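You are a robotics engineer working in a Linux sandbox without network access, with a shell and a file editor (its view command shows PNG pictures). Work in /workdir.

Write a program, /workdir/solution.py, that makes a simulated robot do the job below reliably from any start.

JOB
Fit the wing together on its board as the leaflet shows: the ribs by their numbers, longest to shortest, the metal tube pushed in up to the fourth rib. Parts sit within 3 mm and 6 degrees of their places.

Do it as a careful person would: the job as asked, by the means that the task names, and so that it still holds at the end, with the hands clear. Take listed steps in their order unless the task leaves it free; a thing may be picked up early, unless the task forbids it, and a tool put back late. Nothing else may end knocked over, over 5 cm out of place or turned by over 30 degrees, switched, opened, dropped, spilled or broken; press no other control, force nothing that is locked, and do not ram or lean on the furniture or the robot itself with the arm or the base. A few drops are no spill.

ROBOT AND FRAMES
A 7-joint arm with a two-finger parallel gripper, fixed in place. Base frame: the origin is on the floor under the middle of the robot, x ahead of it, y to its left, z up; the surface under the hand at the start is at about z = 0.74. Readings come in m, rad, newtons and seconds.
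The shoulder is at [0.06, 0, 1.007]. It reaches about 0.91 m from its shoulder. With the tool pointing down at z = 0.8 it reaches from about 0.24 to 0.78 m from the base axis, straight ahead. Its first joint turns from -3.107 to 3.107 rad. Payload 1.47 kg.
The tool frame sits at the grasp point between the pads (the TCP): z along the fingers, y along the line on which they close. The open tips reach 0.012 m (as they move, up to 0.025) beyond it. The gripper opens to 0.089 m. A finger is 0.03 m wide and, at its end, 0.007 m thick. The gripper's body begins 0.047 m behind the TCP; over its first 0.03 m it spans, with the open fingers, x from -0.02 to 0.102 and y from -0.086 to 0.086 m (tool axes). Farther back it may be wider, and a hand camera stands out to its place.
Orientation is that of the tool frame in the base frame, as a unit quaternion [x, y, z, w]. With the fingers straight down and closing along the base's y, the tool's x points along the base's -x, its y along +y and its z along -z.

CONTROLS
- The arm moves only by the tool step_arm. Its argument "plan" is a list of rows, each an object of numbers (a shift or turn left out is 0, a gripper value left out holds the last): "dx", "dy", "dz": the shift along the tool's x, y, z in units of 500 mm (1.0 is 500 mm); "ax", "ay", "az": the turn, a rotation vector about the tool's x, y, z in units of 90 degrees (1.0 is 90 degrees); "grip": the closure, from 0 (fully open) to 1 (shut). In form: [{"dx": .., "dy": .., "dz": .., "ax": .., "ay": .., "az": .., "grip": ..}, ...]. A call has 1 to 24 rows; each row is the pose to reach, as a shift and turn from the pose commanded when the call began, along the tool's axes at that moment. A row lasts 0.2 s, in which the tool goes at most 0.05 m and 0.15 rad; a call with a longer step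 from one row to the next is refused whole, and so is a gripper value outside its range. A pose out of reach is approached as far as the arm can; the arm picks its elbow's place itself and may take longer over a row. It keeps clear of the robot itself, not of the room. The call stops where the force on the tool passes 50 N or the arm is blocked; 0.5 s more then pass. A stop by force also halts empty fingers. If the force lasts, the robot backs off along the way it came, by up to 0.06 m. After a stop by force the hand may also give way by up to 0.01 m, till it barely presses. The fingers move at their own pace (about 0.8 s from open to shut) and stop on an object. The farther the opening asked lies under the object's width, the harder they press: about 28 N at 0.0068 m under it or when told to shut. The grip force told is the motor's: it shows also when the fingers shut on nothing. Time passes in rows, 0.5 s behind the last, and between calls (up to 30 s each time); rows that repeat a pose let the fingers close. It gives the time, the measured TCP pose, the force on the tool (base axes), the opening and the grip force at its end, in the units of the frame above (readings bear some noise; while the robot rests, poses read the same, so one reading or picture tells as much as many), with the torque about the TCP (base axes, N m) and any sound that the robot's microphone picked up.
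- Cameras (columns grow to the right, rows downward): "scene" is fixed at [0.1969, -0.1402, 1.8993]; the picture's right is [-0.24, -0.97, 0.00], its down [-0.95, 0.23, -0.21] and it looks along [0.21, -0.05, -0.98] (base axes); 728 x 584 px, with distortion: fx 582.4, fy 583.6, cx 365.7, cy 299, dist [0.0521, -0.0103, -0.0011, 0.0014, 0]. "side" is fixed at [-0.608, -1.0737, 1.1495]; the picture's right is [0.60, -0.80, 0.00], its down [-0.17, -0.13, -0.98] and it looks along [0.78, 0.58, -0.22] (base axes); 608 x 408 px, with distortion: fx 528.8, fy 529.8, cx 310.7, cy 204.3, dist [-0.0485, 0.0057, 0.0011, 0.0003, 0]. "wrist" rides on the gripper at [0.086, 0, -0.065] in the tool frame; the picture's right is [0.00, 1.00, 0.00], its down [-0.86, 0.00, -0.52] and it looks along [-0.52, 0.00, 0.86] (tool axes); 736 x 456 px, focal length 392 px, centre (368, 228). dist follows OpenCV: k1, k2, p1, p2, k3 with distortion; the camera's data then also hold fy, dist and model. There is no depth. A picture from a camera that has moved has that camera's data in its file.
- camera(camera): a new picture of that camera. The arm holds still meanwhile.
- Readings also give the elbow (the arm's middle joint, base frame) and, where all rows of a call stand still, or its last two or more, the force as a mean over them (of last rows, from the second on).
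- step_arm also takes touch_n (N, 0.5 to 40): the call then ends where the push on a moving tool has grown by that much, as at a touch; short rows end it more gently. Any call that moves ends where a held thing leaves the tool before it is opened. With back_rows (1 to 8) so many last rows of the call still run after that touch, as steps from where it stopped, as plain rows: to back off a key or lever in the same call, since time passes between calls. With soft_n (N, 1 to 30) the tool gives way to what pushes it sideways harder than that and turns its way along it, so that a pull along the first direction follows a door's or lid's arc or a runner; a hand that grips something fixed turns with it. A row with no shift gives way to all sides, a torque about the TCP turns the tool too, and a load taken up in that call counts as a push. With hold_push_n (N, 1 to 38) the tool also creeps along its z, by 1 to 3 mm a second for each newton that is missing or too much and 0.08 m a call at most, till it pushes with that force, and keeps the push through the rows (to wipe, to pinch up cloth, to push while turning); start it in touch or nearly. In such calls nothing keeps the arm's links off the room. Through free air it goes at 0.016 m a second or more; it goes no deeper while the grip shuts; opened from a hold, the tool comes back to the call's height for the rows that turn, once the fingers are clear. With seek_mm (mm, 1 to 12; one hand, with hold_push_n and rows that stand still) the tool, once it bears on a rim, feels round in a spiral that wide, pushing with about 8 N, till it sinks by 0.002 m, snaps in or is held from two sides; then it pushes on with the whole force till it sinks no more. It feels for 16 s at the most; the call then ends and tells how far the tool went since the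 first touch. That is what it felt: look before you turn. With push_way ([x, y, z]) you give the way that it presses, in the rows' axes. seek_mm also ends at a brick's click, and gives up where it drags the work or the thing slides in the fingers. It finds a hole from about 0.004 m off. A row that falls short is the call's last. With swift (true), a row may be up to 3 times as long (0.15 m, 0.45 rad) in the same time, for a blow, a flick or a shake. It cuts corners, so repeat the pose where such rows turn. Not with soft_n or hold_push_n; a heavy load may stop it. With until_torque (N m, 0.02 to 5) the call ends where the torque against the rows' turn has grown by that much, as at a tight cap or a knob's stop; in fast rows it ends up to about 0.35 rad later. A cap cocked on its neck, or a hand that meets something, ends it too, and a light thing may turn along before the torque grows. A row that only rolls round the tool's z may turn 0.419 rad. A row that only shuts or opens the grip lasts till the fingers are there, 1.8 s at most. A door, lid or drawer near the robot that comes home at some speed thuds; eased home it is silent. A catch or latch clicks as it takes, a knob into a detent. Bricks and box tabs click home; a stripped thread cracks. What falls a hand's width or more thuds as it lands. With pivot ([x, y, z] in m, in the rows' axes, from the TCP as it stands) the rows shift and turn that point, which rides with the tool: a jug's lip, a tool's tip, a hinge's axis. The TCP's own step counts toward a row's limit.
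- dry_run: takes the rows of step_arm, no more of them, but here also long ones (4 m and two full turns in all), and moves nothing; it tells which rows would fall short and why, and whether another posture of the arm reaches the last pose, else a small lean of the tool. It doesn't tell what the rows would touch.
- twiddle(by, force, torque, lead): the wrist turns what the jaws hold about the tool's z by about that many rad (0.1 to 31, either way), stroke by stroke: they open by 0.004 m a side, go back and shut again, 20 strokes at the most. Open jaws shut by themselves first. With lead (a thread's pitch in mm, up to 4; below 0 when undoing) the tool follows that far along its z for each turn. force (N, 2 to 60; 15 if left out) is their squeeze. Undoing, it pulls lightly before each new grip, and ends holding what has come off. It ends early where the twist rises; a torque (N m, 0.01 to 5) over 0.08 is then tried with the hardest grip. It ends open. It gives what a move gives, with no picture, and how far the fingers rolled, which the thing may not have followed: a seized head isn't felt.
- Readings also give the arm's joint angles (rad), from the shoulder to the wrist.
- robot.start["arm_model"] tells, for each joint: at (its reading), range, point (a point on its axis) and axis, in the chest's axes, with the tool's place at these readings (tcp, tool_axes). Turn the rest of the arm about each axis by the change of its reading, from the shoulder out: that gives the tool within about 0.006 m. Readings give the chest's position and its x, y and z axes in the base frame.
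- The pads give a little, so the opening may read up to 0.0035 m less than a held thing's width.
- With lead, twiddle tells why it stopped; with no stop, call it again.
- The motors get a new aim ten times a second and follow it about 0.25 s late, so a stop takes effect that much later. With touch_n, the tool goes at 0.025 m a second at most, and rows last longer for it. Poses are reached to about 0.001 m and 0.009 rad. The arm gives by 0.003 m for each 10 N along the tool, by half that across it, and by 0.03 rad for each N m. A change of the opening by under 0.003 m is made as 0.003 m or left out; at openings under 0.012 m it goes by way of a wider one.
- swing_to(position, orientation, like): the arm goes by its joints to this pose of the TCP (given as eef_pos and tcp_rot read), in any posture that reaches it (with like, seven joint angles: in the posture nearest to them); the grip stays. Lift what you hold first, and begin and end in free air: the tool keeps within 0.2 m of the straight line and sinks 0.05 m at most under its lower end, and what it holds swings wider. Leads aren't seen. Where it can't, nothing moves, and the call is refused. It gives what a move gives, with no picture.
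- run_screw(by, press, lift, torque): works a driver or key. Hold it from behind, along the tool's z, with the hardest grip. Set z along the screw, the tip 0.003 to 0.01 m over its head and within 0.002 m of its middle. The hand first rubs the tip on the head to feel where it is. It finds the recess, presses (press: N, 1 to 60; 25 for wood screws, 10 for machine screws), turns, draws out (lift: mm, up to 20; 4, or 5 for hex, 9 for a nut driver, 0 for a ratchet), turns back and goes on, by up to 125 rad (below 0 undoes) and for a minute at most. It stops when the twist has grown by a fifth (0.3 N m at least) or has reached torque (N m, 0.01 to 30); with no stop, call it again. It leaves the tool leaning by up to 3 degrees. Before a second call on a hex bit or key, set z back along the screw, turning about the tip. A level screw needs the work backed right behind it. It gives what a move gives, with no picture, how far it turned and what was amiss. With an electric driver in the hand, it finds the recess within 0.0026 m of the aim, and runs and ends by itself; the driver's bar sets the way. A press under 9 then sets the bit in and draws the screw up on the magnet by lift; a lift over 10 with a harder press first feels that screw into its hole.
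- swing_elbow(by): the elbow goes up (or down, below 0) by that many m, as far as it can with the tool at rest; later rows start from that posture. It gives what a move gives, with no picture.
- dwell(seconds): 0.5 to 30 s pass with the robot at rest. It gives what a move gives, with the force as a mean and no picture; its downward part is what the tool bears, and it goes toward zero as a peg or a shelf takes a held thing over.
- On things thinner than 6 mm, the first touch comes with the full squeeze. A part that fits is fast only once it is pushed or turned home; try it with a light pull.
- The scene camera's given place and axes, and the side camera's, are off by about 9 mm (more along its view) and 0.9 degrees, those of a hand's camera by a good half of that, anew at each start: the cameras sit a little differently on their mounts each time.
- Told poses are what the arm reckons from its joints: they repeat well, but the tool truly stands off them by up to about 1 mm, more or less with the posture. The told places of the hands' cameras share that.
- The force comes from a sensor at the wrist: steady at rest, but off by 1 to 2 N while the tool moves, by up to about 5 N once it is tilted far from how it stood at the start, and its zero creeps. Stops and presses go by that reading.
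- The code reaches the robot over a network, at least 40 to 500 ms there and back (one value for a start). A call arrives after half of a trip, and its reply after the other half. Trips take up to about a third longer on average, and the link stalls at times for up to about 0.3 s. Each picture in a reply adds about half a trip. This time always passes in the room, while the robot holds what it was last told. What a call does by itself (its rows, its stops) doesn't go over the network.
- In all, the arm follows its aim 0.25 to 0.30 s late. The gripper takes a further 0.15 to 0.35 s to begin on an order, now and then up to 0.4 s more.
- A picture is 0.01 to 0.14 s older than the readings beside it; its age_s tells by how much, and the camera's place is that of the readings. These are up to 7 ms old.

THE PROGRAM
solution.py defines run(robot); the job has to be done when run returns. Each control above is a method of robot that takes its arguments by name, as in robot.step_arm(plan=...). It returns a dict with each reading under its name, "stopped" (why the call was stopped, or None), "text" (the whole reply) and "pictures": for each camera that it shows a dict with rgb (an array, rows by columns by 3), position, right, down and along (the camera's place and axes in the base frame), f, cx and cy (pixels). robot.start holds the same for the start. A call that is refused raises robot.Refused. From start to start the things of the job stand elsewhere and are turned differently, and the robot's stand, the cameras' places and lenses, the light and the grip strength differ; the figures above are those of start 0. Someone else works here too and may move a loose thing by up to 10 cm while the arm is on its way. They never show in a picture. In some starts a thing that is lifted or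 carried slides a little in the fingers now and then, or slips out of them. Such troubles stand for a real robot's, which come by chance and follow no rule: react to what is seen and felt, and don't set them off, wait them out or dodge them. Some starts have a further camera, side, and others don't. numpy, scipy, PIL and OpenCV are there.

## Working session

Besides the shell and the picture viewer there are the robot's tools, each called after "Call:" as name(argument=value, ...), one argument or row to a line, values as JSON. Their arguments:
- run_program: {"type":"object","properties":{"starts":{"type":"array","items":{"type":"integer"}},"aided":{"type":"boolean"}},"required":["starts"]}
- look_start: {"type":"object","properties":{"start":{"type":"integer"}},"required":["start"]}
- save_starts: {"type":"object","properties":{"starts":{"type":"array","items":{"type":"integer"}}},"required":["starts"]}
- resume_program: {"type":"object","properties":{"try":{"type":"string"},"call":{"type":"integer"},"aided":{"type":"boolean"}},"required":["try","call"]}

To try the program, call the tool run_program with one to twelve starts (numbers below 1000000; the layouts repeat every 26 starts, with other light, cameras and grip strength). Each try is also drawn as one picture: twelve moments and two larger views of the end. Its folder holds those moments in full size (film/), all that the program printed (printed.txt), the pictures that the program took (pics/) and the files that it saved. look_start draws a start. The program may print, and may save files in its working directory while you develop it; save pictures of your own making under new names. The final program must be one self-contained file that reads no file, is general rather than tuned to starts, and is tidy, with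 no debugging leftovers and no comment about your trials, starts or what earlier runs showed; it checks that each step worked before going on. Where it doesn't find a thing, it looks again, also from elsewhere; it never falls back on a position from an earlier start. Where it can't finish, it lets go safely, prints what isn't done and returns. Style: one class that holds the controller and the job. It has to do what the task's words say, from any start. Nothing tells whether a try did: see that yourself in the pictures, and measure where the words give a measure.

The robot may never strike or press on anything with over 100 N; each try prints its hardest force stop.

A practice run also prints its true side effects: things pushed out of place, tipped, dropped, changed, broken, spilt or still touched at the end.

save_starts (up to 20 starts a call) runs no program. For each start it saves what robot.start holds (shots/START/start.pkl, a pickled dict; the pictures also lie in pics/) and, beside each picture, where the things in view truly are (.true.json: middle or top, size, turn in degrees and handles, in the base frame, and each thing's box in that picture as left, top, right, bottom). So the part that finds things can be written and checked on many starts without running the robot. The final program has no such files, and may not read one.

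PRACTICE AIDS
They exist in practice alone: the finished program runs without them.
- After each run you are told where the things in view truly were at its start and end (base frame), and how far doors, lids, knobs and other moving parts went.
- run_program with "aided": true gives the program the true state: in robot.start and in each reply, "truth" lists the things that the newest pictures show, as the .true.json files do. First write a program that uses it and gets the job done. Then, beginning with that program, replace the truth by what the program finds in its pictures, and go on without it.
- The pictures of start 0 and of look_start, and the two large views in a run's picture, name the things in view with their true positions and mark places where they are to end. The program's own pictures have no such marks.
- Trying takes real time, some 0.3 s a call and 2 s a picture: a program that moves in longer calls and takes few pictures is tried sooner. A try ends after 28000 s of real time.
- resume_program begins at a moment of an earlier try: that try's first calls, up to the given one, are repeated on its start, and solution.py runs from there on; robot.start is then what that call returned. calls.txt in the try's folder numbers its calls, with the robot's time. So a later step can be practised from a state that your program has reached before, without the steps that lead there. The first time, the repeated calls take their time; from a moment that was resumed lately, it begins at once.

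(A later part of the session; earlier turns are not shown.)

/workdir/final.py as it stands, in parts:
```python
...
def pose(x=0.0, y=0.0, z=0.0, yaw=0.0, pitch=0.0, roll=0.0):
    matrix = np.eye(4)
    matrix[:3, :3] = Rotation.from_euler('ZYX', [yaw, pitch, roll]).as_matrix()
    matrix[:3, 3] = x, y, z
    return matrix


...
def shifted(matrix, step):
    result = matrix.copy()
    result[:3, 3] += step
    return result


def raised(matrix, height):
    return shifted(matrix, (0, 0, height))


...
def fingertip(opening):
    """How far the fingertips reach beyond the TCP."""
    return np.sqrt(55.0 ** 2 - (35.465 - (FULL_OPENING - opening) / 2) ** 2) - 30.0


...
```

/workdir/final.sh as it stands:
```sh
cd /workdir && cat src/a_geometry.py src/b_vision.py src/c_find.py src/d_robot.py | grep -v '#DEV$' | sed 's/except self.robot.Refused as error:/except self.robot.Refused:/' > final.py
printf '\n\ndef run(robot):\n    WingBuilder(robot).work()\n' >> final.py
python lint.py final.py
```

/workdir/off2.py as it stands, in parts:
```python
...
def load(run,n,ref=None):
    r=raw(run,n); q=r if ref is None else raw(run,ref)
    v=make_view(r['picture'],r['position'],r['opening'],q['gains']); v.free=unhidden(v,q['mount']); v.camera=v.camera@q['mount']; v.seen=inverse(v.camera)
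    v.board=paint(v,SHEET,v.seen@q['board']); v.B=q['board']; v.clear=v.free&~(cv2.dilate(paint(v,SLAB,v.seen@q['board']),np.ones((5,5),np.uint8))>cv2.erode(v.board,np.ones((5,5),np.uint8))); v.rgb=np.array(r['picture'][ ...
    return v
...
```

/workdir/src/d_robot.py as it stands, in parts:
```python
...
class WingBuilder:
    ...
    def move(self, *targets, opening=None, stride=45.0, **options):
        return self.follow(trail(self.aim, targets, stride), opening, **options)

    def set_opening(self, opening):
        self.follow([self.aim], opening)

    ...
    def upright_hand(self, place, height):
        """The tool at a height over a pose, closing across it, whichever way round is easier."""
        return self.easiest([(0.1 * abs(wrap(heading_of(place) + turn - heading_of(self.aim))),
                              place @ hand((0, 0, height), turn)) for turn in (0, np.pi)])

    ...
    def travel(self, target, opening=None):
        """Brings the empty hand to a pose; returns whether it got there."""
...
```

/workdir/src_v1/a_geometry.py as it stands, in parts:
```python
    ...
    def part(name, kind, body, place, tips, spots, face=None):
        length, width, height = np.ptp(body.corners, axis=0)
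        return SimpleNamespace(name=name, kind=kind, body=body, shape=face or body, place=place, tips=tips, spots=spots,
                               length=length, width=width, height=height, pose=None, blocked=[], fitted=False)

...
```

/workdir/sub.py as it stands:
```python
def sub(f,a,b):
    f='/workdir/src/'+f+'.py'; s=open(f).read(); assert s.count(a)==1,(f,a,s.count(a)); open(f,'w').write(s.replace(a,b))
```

```bash
cd /workdir; n=$(grep -n "poked" runs/050_start163/log.txt | head -1 | cut -d: -f1); sed -n "$((n-3)),$((n+75))p" runs/050_start163/log.txt | cut -c1-230
```

```text
   ~703.8 at [184.8 504.7 792.4] h-45 e[-0.2  0.  -0.2  4.5 -2.3 -2.4] F[-0.2, -0.4, 0.3] M[0.08, -0.05, 0.02] o7.5 g22.9 {'touch_n': 2} 
   ~707.2 at [209.6 480.  792.4] h-45 e[-0.  -0.  -0.2  4.5 -2.3 -2.4] F[-0.1, -0.5, -0.3] M[0.1, -0.02, 0.02] o7.5 g23.5 {'touch_n': 2} 
   ~710.2 at [215.4 474.2 792.4] h-45 e[-0.4  0.4  0.   4.5 -2.3 -2.4] F[-0.4, -0.3, 0.2] M[0.07, -0.07, 0.03] o7.5 g22.7 {'touch_n': 2} 
[710] poked (0, 0) [-40.2  -0.2   0.3]
   ~711.5 at [215.4 474.2 792.4] h-45 e[-0.2  0.4  0.   4.5 -2.3 -2.4] F[-0.3, -0.5, -0.1] M[0.1, -0.04, 0.02] o15.6 g0.0  
   ~712.9 at [215.4 474.2 837.4] h-45 e[ 0.3  0.8 -0.8  4.5 -2.3 -2.4] F[-0.2, -0.5, 0.2] M[0.09, -0.03, 0.02] o15.6 g0.1  
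   ~717.0 at [246.3 390.  908.1] h64 e[ 0.3  0.1  0.6  0.7 -4.4 -1.8] F[-0.3, -1.2, 0.1] M[0.15, -0.04, 0.04] o88.7 g0.1  
   ~719.0 at [246.3 390.  908.1] h64 e[ 0.1  0.   0.2 -0.1  0.2 -0.3] F[-0.1, -1.0, 0.2] M[0.14, -0.01, 0.04] o88.7 g0.0 swing 
   ~719.9 at [246.3 390.  908.1] h64 e[ 0.  -0.1  0.2 -0.1  0.2 -0.3] F[-0.1, -1.1, 0.1] M[0.14, -0.01, 0.05] o88.7 g0.1  
   #pic 78 e[ 0.  -0.1  0.2 -0.4  1.7 -0.4] j[0.304, -0.419, 0.951, 2.681, 1.021, 0.286, -0.752]
[721] board [-0.21 -0.12 -0.06 -0.04  0.14  0.58] 359
   ~724.4 at [141.5 547.6 865. ] h135 e[-0.8 -0.3  0.6  0.   0.  -2.6] F[-0.3, -0.9, 0.0] M[0.14, -0.03, 0.02] o0.0 g17.9  
   ~726.2 at [141.5 547.6 865. ] h135 e[ 0.4 -0.4 -1.1  5.2  2.2 -0. ] F[0.1, -0.6, 0.1] M[0.1, 0.01, 0.02] o0.0 g17.7 swing 
   ~727.3 at [141.5 547.6 819.4] h135 e[ 0.2  0.3 -0.6  4.5  0.3 -0. ] F[-0.1, -0.7, 0.6] M[0.11, -0.03, 0.02] o0.0 g18.0  
   ~728.1 at [141.5 547.6 819.4] h135 e[-0.3  0.  -0.7  4.5  0.3 -0. ] F[0.0, -0.5, 0.1] M[0.09, -0.01, 0.02] o0.0 g17.5  
   ~730.4 at [141.5 547.6 789.4] h135 e[ 0.2  0.4 -0.5  4.5  0.3 -0. ] F[0.0, -0.8, 0.3] M[0.14, -0.01, 0.01] o0.0 g17.8 {'touch_n': 4} 
   ~735.8 at [182.8 506.4 789.4] h135 e[ 0.1  0.7 -0.5  3.4  2.9 -0. ] F[0.1, -0.3, 0.5] M[0.07, 0.01, 0.01] o0.0 g18.5 {'touch_n': 2} 
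   ~737.2 at [189.7 499.6 789.4] h135 e[ 0.1  0.4 -0.3  4.5  0.3 -0. ] F[-0.1, -0.3, 0.1] M[0.06, -0.03, 0.02] o0.0 g17.4 {'touch_n': 2} 
   ~742.1 at [195.3 493.9 789.4] h135 e[ 1.3  0.5 -0.2  6.3 -0.4 -0. ] F[-0.7, 0.3, 0.2] M[0.11, 0.03, 0.01] o0.0 g17.2 {'touch_n': 2} stopped in row 20: the force on the tool changed by as much as was asked; the commanded pose no
[742] pushed -2.7
   ~743.0 at [190.1 499.1 789.4] h135 e[-0.6  0.3 -0.3  4.5  0.3 -0. ] F[0.0, -0.4, 0.1] M[0.07, 0.0, 0.01] o0.0 g17.9  
   ~744.6 at [190.1 499.1 839.4] h135 e[-0.2  0.3 -0.6  4.5  0.3 -0. ] F[0.0, -0.6, 0.0] M[0.1, 0.0, 0.03] o0.0 g17.6  
   ~747.9 at [246.  390.  908.1] h64 e[ 0.2 -0.3 -0.3  3.7  5.4  0.2] F[0.2, -1.0, 0.0] M[0.14, 0.03, 0.05] o88.4 g0.0  
   ~749.6 at [246.  390.  908.1] h64 e[ 0.2  0.4 -0.4 -2.4  2.4  3.2] F[-0.2, -1.2, 0.2] M[0.15, -0.02, 0.04] o88.4 g0.1 swing 
   ~750.4 at [246.  390.  908.1] h64 e[ 0.2  0.3 -0.5 -0.9  0.5  1.8] F[-0.2, -1.1, 0.2] M[0.15, -0.02, 0.04] o88.4 g0.0  
   #pic 79 e[ 0.2  0.2 -0.5 -2.3  0.5  1.9] j[0.305, -0.419, 0.949, 2.683, 1.014, 0.286, -0.744]
[752] board [ 0.07 -0.12  0.11 -0.06  0.23 -0.01] 364
   ~755.0 at [141.5 547.5 865. ] h135 e[-1.   0.6  0.4  3.7 -1.5  3.7] F[0.3, -0.4, -0.2] M[0.09, 0.03, 0.01] o0.0 g18.6  
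   ~756.8 at [141.5 547.5 865. ] h135 e[ 0.1 -0.  -0.2  4.5  0.3 -0. ] F[-0.1, -0.7, 0.0] M[0.13, -0.03, 0.02] o0.0 g18.5 swing 
   ~757.8 at [141.5 547.5 819.4] h135 e[-0.2  0.1 -1.2  0.8  1.8 -0. ] F[0.1, -0.5, 0.3] M[0.1, 0.0, 0.02] o0.0 g18.4  
   ~758.6 at [141.5 547.5 819.4] h135 e[-0.6 -0.2 -0.7  0.8  1.8 -0. ] F[-0.1, -0.4, 0.1] M[0.07, -0.02, 0.02] o0.0 g18.9  
   ~760.9 at [141.5 547.5 789.4] h135 e[-0.6  0.1  0.3  0.8  1.8 -0. ] F[0.0, -0.7, 0.1] M[0.13, 0.0, 0.02] o0.0 g18.1 {'touch_n': 4} 
   ~766.3 at [182.7 506.3 789.4] h135 e[-0.4  0.1 -0.7  0.8  1.8 -0. ] F[-0.1, -0.5, 0.1] M[0.09, -0.02, 0.02] o0.0 g18.9 {'touch_n': 3} 
   ~767.7 at [189.6 499.4 789.4] h135 e[ 0.1 -0.4 -0.3  0.8  1.8 -0. ] F[-0.1, -0.6, 0.0] M[0.1, -0.02, 0.03] o0.0 g18.7 {'touch_n': 3} 
   ~772.7 at [195.3 493.8 789.4] h135 e[ 1.2  0.1  0.   0.8  1.8 -0. ] F[-1.0, 0.3, 0.2] M[0.11, 0.01, 0.01] o0.0 g17.1 {'touch_n': 3} stopped in row 20: the force on the tool changed by as much as was asked; the commanded pose no
[773] pushed -2.8
   ~773.6 at [190.2 498.9 789.4] h135 e[-0.4 -0.4  0.1  0.8  1.8 -0. ] F[0.2, -0.7, 0.1] M[0.13, 0.01, 0.02] o0.0 g18.7  
   ~775.2 at [190.2 498.9 839.4] h135 e[-0.4  0.  -0.3  0.8  1.8 -0. ] F[-0.1, -0.6, -0.1] M[0.1, -0.02, 0.02] o0.0 g18.2  
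   ~778.5 at [246.  389.8 908.1] h64 e[-0.1  0.2 -0.2  3.1  2.7  0. ] F[-0.3, -1.1, 0.1] M[0.15, -0.03, 0.04] o88.4 g0.0  
   ~780.2 at [246.  389.8 908.1] h64 e[ 0.2  0.4 -0.3  1.5  1.7 -0.4] F[0.1, -1.2, 0.0] M[0.17, 0.02, 0.06] o88.4 g0.2 swing 
   ~781.0 at [246.  389.8 908.1] h64 e[-0.   0.5 -0.3 -0.4  0.2  0.2] F[0.0, -1.3, 0.1] M[0.17, 0.01, 0.06] o88.4 g0.1  
   #pic 80 e[ 0.1  0.5 -0.2 -0.4  0.6 -0.1] j[0.3, -0.422, 0.955, 2.681, 1.025, 0.291, -0.754]
[782] board [ 0.26  0.22 -0.   -0.04  0.17  0.2 ] 357
   ~785.4 at [141.8 547.4 865. ] h135 e[-0.9  0.6  0.4  3.7 -1.5  0.2] F[0.0, -0.3, 0.2] M[0.07, -0.02, 0.02] o0.0 g18.9  
   ~787.2 at [141.8 547.4 865. ] h135 e[-0.1  0.7 -0.5  4.5  0.3  0.2] F[-0.1, -0.5, -0.1] M[0.08, -0.02, 0.02] o0.0 g18.5 swing 
   ~788.3 at [141.8 547.4 819.4] h135 e[ 0.2  0.4 -0.4  1.8 -0.8  0.2] F[-0.2, -0.5, 0.0] M[0.1, -0.04, 0.02] o0.0 g18.5  
   ~789.1 at [141.8 547.4 819.4] h135 e[-0.4  0.2 -0.2  1.8 -0.8  0.2] F[0.0, -0.7, 0.0] M[0.12, -0.01, 0.02] o0.0 g18.9  
   ~791.3 at [141.8 547.4 789.4] h135 e[ 0.1 -0.2 -0.2  1.8 -0.8  0.2] F[-0.2, -0.4, 0.0] M[0.07, -0.04, 0.02] o0.0 g18.5 {'touch_n': 4} 
   ~796.8 at [183.  506.2 789.4] h135 e[ 0.3  0.5 -0.3  1.8 -0.8  0.2] F[-0.1, -0.6, 0.0] M[0.1, -0.02, 0.02] o0.0 g18.4 {'touch_n': 5} 
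   ~798.2 at [189.9 499.4 789.4] h135 e[ 0.2 -0.1 -0.2  0.8  1.8  0.2] F[-0.2, -0.6, -0.1] M[0.11, -0.04, 0.02] o0.0 g18.3 {'touch_n': 5} 
   ~802.8 at [195.6 493.7 789.4] h135 e[ 1.3 -0.2 -0.7  1.5  3.7 -1.7] F[-2.2, 1.4, 0.1] M[0.17, 0.0, 0.02] o0.0 g17.3 {'touch_n': 5} 
[803] pushed -2.7
   ~803.7 at [191.3 498.  789.4] h135 e[-0.4  0.5 -0.5  1.8 -0.8  0.2] F[0.1, -0.6, -0.2] M[0.09, 0.01, 0.02] o0.0 g18.2  
   ~805.4 at [191.3 498.  839.4] h135 e[-0.2 -0.   0.1  1.8 -0.8  0.2] F[-0.2, -0.3, -0.2] M[0.08, -0.03, 0.02] o0.0 g19.0  
[805] TROUBLE tube it did not go home
   ~806.6 at [191.3 498.  839.4] h135 e[ 0.1 -0.1  0.   1.8 -0.8  0.2] F[-0.1, -0.6, 0.0] M[0.11, -0.01, 0.01] o11.9 g0.2  
   ~808.0 at [191.3 498.  884.4] h135 e[-0.1  0.4 -0.3  0.8  1.8  0.2] F[0.1, -0.7, -0.3] M[0.13, 0.0, 0.02] o11.9 g0.0  
[808] ===== tube
   ~811.0 at [ 246.3  390.  1069.9] h64 e[-0.7 -0.3  0.1  1.3 -0.3  4.7] F[-0.1, -1.1, -0.3] M[0.18, -0.03, 0.04] o88.7 g0.1  
   ~812.4 at [ 246.3  390.  1069.9] h64 e[ 0.6 -0.2 -0.3  2.1 -0.1  2.1] F[-0.3, -1.1, 0.1] M[0.16, -0.05, 0.02] o88.7 g0.1 swing 
   ~813.2 at [ 246.3  390.  1069.9] h64 e[ 0.4 -0.1 -0.2  2.1 -0.1  2.1] F[-0.3, -1.1, 0.1] M[0.15, -0.05, 0.02] o88.7 g0.0  
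   #pic 81 e[ 0.4 -0.1 -0.2  1.9 -0.6  3. ] j[0.599, -0.614, 0.445, 2.445, 0.442, 0.75, -0.328]
[814] guesses []
   ~817.1 at [280.1 442.6 867.1] h45 e[-0.1  0.5 -0.2 -0.8 -2.2  3.2] F[0.0, -1.0, -0.2] M[0.16, 0.0, 0.01] o88.7 g0.1  
   ~818.8 at [280.1 442.6 867.1] h45 e[ 0.1 -0.2 -0.7 -3.7 -1.1 -2.9] F[0.0, -0.4, -0.1] M[0.08, -0.02, 0.01] o88.7 g0.2 swing 
   ~819.6 at [280.1 442.6 867.1] h45 e[-0.   0.  -0.2 -2.9 -3.  -1.1] F[-0.1, -0.4, -0.1] M[0.07, -0.04, 0.01] o88.7 g0.1  
   #pic 82 e[ 0.  -0.  -0.3 -4.1 -2.1 -1.6] j[1.07, 0.267, 0.03, 1.984, 0.024, 0.99, 0.298]
   ~822.9 at [246.3 390.  922.1] h64 e[ 0.6 -0.  -0.9 -0.6  0.5  1.3] F[-0.2, -1.2, 0.0] M[0.16, -0.03, 0.05] o88.7 g0.0  
   ~824.8 at [246.3 390.  922.1] h64 e[ 0.5 -0.1 -0.2  0.6  0.4 -2.9] F[-0.1, -1.0, -0.2] M[0.17, -0.03, 0.04] o88.7 g0.1 swing 
   ~825.6 at [246.3 390.  922.1] h64 e[ 0.4  0.1 -0.3  0.6  0.4 -2.9] F[-0.1, -1.2, -0.2] M[0.19, -0.03, 0.05] o88.7 g0.1  
   #pic 83 e[ 0.4  0.1 -0.3 -1.5  0.4 -1.8] j[0.356, -0.45, 0.876, 2.677, 0.93, 0.33, -0.681]
[827] identified tube 0 [258.4 420.8 764. ] ypr[-50.1   3.9  -0.1] 0.11
   ~831.3 at [ 610.3   45.5 1070.1] h5 e[ 0.1  0.4  0.4  4.6 -5.7 -1.3] F[-0.9, -0.7, -0.2] M[0.11, -0.14, 0.07] o88.7 g0.0  
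   ~832.9 at [ 610.3   45.5 1070.1] h5 e[ 0.1  0.2 -0.6 -1.7 -4.  -1. ] F[-1.0, -0.7, -0.5] M[0.11, -0.16, 0.06] o88.7 g0.0 swing 
   ~833.7 at [ 610.3   45.5 1070.1] h5 e[ 0.1 -0.2 -0.5 -1.7 -4.  -1. ] F[-0.8, -0.5, -0.3] M[0.1, -0.13, 0.05] o88.7 g0.1  
   #pic 84 e[ 0.1 -0.2 -0.5 -0.9 -3.2 -1.5] j[0.065, -0.129, 0.017, 2.098, 0.002, 0.634, -0.003]
[835] guesses []
   ~837.0 at [ 444.1   28.2 1070.1] h4 e[-0.8 -0.2  0.4 -1.4  4.3 -1.8] F[-1.0, -0.6, -0.5] M[0.08, -0.14, 0.06] o88.7 g0.1  
   ~838.2 at [ 444.1   28.2 1070.1] h4 e[ 0.4 -0.1 -0.1 -0.7 -0.1 -3.7] F[-1.0, -0.6, -0.4] M[0.1, -0.17, 0.05] o88.7 g0.0 swing 
```

```bash
cd /workdir; python - <<'E'
from sub import sub
sub('d_robot', """        end = self.board @ part.place @ pose(-part.length / 2 - 15, 0, -3)
        tool, along = self.upright_hand(end, fingertip(0)), end[:3, 0]
        self.travel(raised(shifted(tool, -72 * along), 30), 0)
        self.set_opening(0)
        self.move(shifted(tool, -72 * along), stride=4, touch_n=4)
        if self.move(shifted(tool, -4 * along), stride=2.5, touch_n=force):
            self.move(shifted(tool, 4 * along), stride=0.4, touch_n=force)
""", """        end = self.board @ part.place @ pose(-part.length / 2 - 13.5, 0, -3)
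        tool, along = self.upright_hand(end, fingertip(0)), end[:3, 0]
        self.travel(raised(shifted(tool, -73.5 * along), 30), 0)
        self.set_opening(0)
        self.move(shifted(tool, -73.5 * along), stride=4, touch_n=4)
        if self.move(shifted(tool, -5 * along), stride=2.5, touch_n=force):
            self.move(shifted(tool, 4.4 * along), stride=0.4, touch_n=force)
""")
sub('d_robot', "return abs(short) < 2.2", "return abs(short) < 2.5")
E
grep -n "abs(short)" src/d_robot.py; ls shots | tr '\n' ' '; echo; ls -d runs/*start{25,40,47,105,110,120,141} 2>/dev/null
```

```text
653:        return abs(short) < 2.5
0 1 10 11 12 13 14 15 16 17 18 19 2 20 21 22 23 24 25 26 27 28 29 3 30 31 32 33 34 35 36 37 38 39 4 40 41 42 5 51 6 7 77 8 9 
runs/006_start25
runs/030_start47
runs/033_start105
runs/033_start110
runs/036_start120
runs/038_start141
runs/039_start141
```

Call:
save_starts(
  starts=[25,40,47,105,110,120,141],
)

```text
shots/25: start.pkl, pics/000_scene.true.json, pics/000_wrist.true.json, pics/000_side.true.json
shots/40: start.pkl, pics/000_scene.true.json, pics/000_wrist.true.json, pics/000_side.true.json
shots/47: start.pkl, pics/000_scene.true.json, pics/000_wrist.true.json, pics/000_side.true.json
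shots/105: start.pkl, pics/000_scene.true.json, pics/000_wrist.true.json, pics/000_side.true.json
shots/110: start.pkl, pics/000_scene.true.json, pics/000_wrist.true.json, pics/000_side.true.json
shots/120: start.pkl, pics/000_scene.true.json, pics/000_wrist.true.json, pics/000_side.true.json
shots/141: start.pkl, pics/000_scene.true.json, pics/000_wrist.true.json, pics/000_side.true.json
```

```bash
cd /workdir; python - <<'E'
import pickle, numpy as np, cv2
rows=[]
for s in (25,40,47,105,110,120,141):
    d=pickle.load(open(f'shots/{s}/start.pkl','rb'))
    row=[]
    for k,p in d['pictures'].items():
        im=p['rgb'].astype(np.float32)
        b=cv2.GaussianBlur(im.mean(2),(0,0),6)
        print(s,k,im.shape,'mean',im.mean((0,1)).round(2),'sd',im.std().round(2),'max',im.max(),'blur sd',b.std().round(3))
        v=np.clip((b-b.mean())/b.std()*40+128,0,255).astype(np.uint8)
        row.append(cv2.resize(v,(300,200),interpolation=cv2.INTER_AREA))
    while len(row)<3: row.append(np.zeros((200,300),np.uint8))
    rows.append(np.hstack(row))
cv2.imwrite('v/black_all.png',np.vstack(rows))
E
cat runs/039_start141/printed.txt | head -20; head -30 runs/039_start141/calls.txt; ls runs/039_start141/pics | head -30
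```

```text
25 scene (584, 728, 3) mean [5.88 6.04 6.58] sd 1.26 max 12.0 blur sd 0.208
25 wrist (456, 736, 3) mean [6.57 6.44 6.36] sd 2.14 max 17.0 blur sd 0.298
25 side (408, 608, 3) mean [7.5  7.81 8.01] sd 1.12 max 13.0 blur sd 0.491
40 scene (584, 728, 3) mean [5.04 5.16 5.35] sd 0.91 max 45.0 blur sd 0.239
40 wrist (456, 736, 3) mean [6.23 6.23 6.23] sd 1.0 max 11.0 blur sd 0.286
40 side (408, 608, 3) mean [7.53 6.81 6.4 ] sd 0.89 max 11.0 blur sd 0.094
47 scene (584, 728, 3) mean [7.69 6.66 6.  ] sd 1.28 max 13.0 blur sd 0.463
47 wrist (456, 736, 3) mean [4.84 4.97 5.13] sd 1.99 max 14.0 blur sd 0.252
47 side (408, 608, 3) mean [5.65 6.14 6.38] sd 2.55 max 18.0 blur sd 0.319
105 scene (584, 728, 3) mean [5.95 6.13 6.11] sd 1.12 max 12.0 blur sd 0.557
105 wrist (456, 736, 3) mean [5.26 5.59 5.72] sd 0.89 max 9.0 blur sd 0.374
105 side (408, 608, 3) mean [6.79 7.35 7.41] sd 0.82 max 11.0 blur sd 0.156
110 scene (584, 728, 3) mean [5.82 6.47 7.32] sd 2.37 max 18.0 blur sd 0.661
110 wrist (456, 736, 3) mean [4.5  4.75 4.59] sd 0.86 max 9.0 blur sd 0.102
110 side (408, 608, 3) mean [6.19 6.1  6.11] sd 2.22 max 16.0 blur sd 0.637
120 scene (584, 728, 3) mean [5.79 5.92 5.86] sd 1.87 max 14.0 blur sd 0.225
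120 wrist (456, 736, 3) mean [5.36 4.75 4.64] sd 0.81 max 8.0 blur sd 0.14
120 side (408, 608, 3) mean [6.71 6.63 6.61] sd 1.15 max 12.0 blur sd 0.155
141 scene (584, 728, 3) mean [5.16 5.38 5.38] sd 0.89 max 9.0 blur sd 0.307
141 wrist (456, 736, 3) mean [6.88 6.18 5.32] sd 2.17 max 16.0 blur sd 0.265
141 side (408, 608, 3) mean [8.97 9.14 9.28] sd 1.25 max 15.0 blur sd 0.473
000_scene.json
000_scene.png
000_side.json
000_side.png
000_wrist.json
000_wrist.pngcat: runs/039_start141/printed.txt: No such file or directory
head: cannot open 'runs/039_start141/calls.txt' for reading: No such file or directory
```

View /workdir/v/black_all.png

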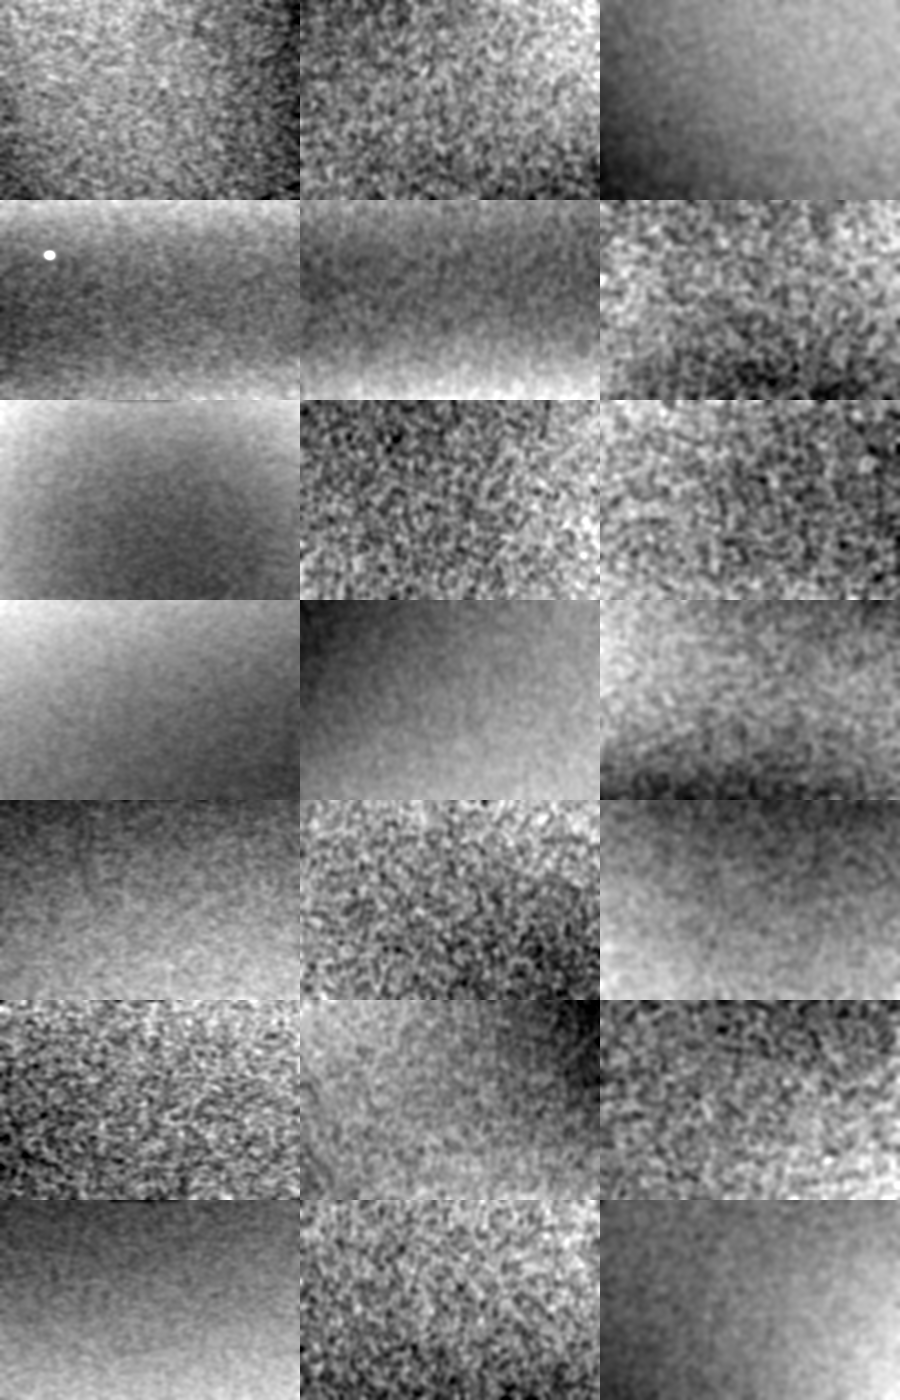

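```bash
cd /workdir; sh final.sh; cp final.py solution.py; cp final.py final_v13.py; rm -rf src_v13; cp -r src src_v13; diff final_v12.py final_v13.py; grep -c "DEV\|open(\|pickle" solution.py; python -c "import solution; print(solution.run)"
```

```text
unused local end in unhidden
unused local half in unhidden
unused local sideways in profiles
unused local gauge in adjust
unused local x in lambda
unused local y in between_ends
unused local shape in in_wing
unused local place in in_wing
unused local wide in identify
unused local guess in identify
unused local surfaces in identify
unused local trial in identify
unused local middle in crowding
unused local width in crowding
unused local rack in rack_moved
unused local wood in rack_moved
unused local others in find_stray
unused local view in find_stray
unused local place in upright_hand
unused local height in upright_hand
unused local point in look_down
unused local distance in look_down
unused local middle in look_across
unused local distance in look_across
unused local x in lambda
unused local side in locate
unused local x in survey_rack
unused local pivot in lift
unused local point in shows_home
unused top ['run']
WingBuilder missing [] unused ['__init__', 'work']
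long lines []
1604c1604
<         end = self.board @ part.place @ pose(-part.length / 2 - 15, 0, -3)
---
>         end = self.board @ part.place @ pose(-part.length / 2 - 13.5, 0, -3)
1606c1606
<         self.travel(raised(shifted(tool, -72 * along), 30), 0)
---
>         self.travel(raised(shifted(tool, -73.5 * along), 30), 0)
1608,1610c1608,1610
<         self.move(shifted(tool, -72 * along), stride=4, touch_n=4)
<         if self.move(shifted(tool, -4 * along), stride=2.5, touch_n=force):
<             self.move(shifted(tool, 4 * along), stride=0.4, touch_n=force)
---
>         self.move(shifted(tool, -73.5 * along), stride=4, touch_n=4)
>         if self.move(shifted(tool, -5 * along), stride=2.5, touch_n=force):
>             self.move(shifted(tool, 4.4 * along), stride=0.4, touch_n=force)
1614c1614
<         return abs(short) < 2.2
---
>         return abs(short) < 2.5
0
<function run at 0x7fe59804eca0>
```

Call:
run_program(
  starts=[163],
)

```text
start 163: the program ran to its end; ended at 817 s after 579 calls; force stops 0; side effects: none; picture: runs/052_start163/film.png
truly, at the start (base frame, m): main spar middle [0.641, 0.243, 0.747], turned 43.0 degrees; rear spar middle [0.597, 0.113, 0.758], turned 47.0 degrees; leading edge middle [0.643, 0.07, 0.759], turned 47.0 degrees; trailing edge middle [0.672, 0.043, 0.756], turned 47.0 degrees; carbon spar middle [0.619, 0.092, 0.756], turned 47.0 degrees; joiner tube middle [0.702, 0.015, 0.756], turned 47.0 degrees; plywood rib middle [0.106, 0.657, 0.757], turned -39.0 degrees; plywood rib middle [0.166, 0.608, 0.757], turned -39.0 degrees; plywood rib middle [0.066, 0.69, 0.756], turned -39.0 degrees; plywood rib middle [0.207, 0.575, 0.756], turned -39.0 degrees; plywood rib middle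 [0.126, 0.64, 0.756], turned -39.0 degrees; plywood rib middle [0.086, 0.673, 0.755], turned -39.0 degrees; plywood rib middle [0.187, 0.591, 0.755], turned -39.0 degrees; plywood rib middle [0.146, 0.624, 0.754], turned -39.0 degrees; wing tip block middle [-0.073, 0.636, 0.748], turned 42.0 degrees; building board middle [0.336, 0.336, 0.753], turned -45.0 degrees
truly, at the end (base frame, m): main spar middle [0.362, 0.367, 0.767], turned -45.0 degrees; rear spar middle [0.314, 0.319, 0.766], turned -42.0 degrees; leading edge middle [0.391, 0.398, 0.767], turned -47.0 degrees; trailing edge middle [0.283, 0.289, 0.764], turned -39.0 degrees; carbon spar middle [0.375, 0.381, 0.777], turned -45.0 degrees; joiner tube middle [0.265, 0.425, 0.772], turned -45.0 degrees; plywood rib middle [0.227, 0.451, 0.773], turned -45.0 degrees; plywood rib middle [0.259, 0.421, 0.773], turned -45.0 degrees; plywood rib middle [0.291, 0.391, 0.772], turned -45.0 degrees; plywood rib middle [0.324, 0.361, 0.772], turned -45.0 degrees; plywood rib middle [0.355, 0.331, 0.772], turned -45.0 degrees; plywood rib middle [0.387, 0.301, 0.771], turned -45.0 degrees; plywood rib middle [0.42, 0.27, 0.771], turned -45.0 degrees; plywood rib middle [0.452, 0.24, 0.77], turned -45.0 degrees; wing tip block middle [0.464, 0.228, 0.768], turned -45.0 degrees; building board middle [0.336, 0.336, 0.753], turned -45.0 degrees
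The wing is assembled.
```

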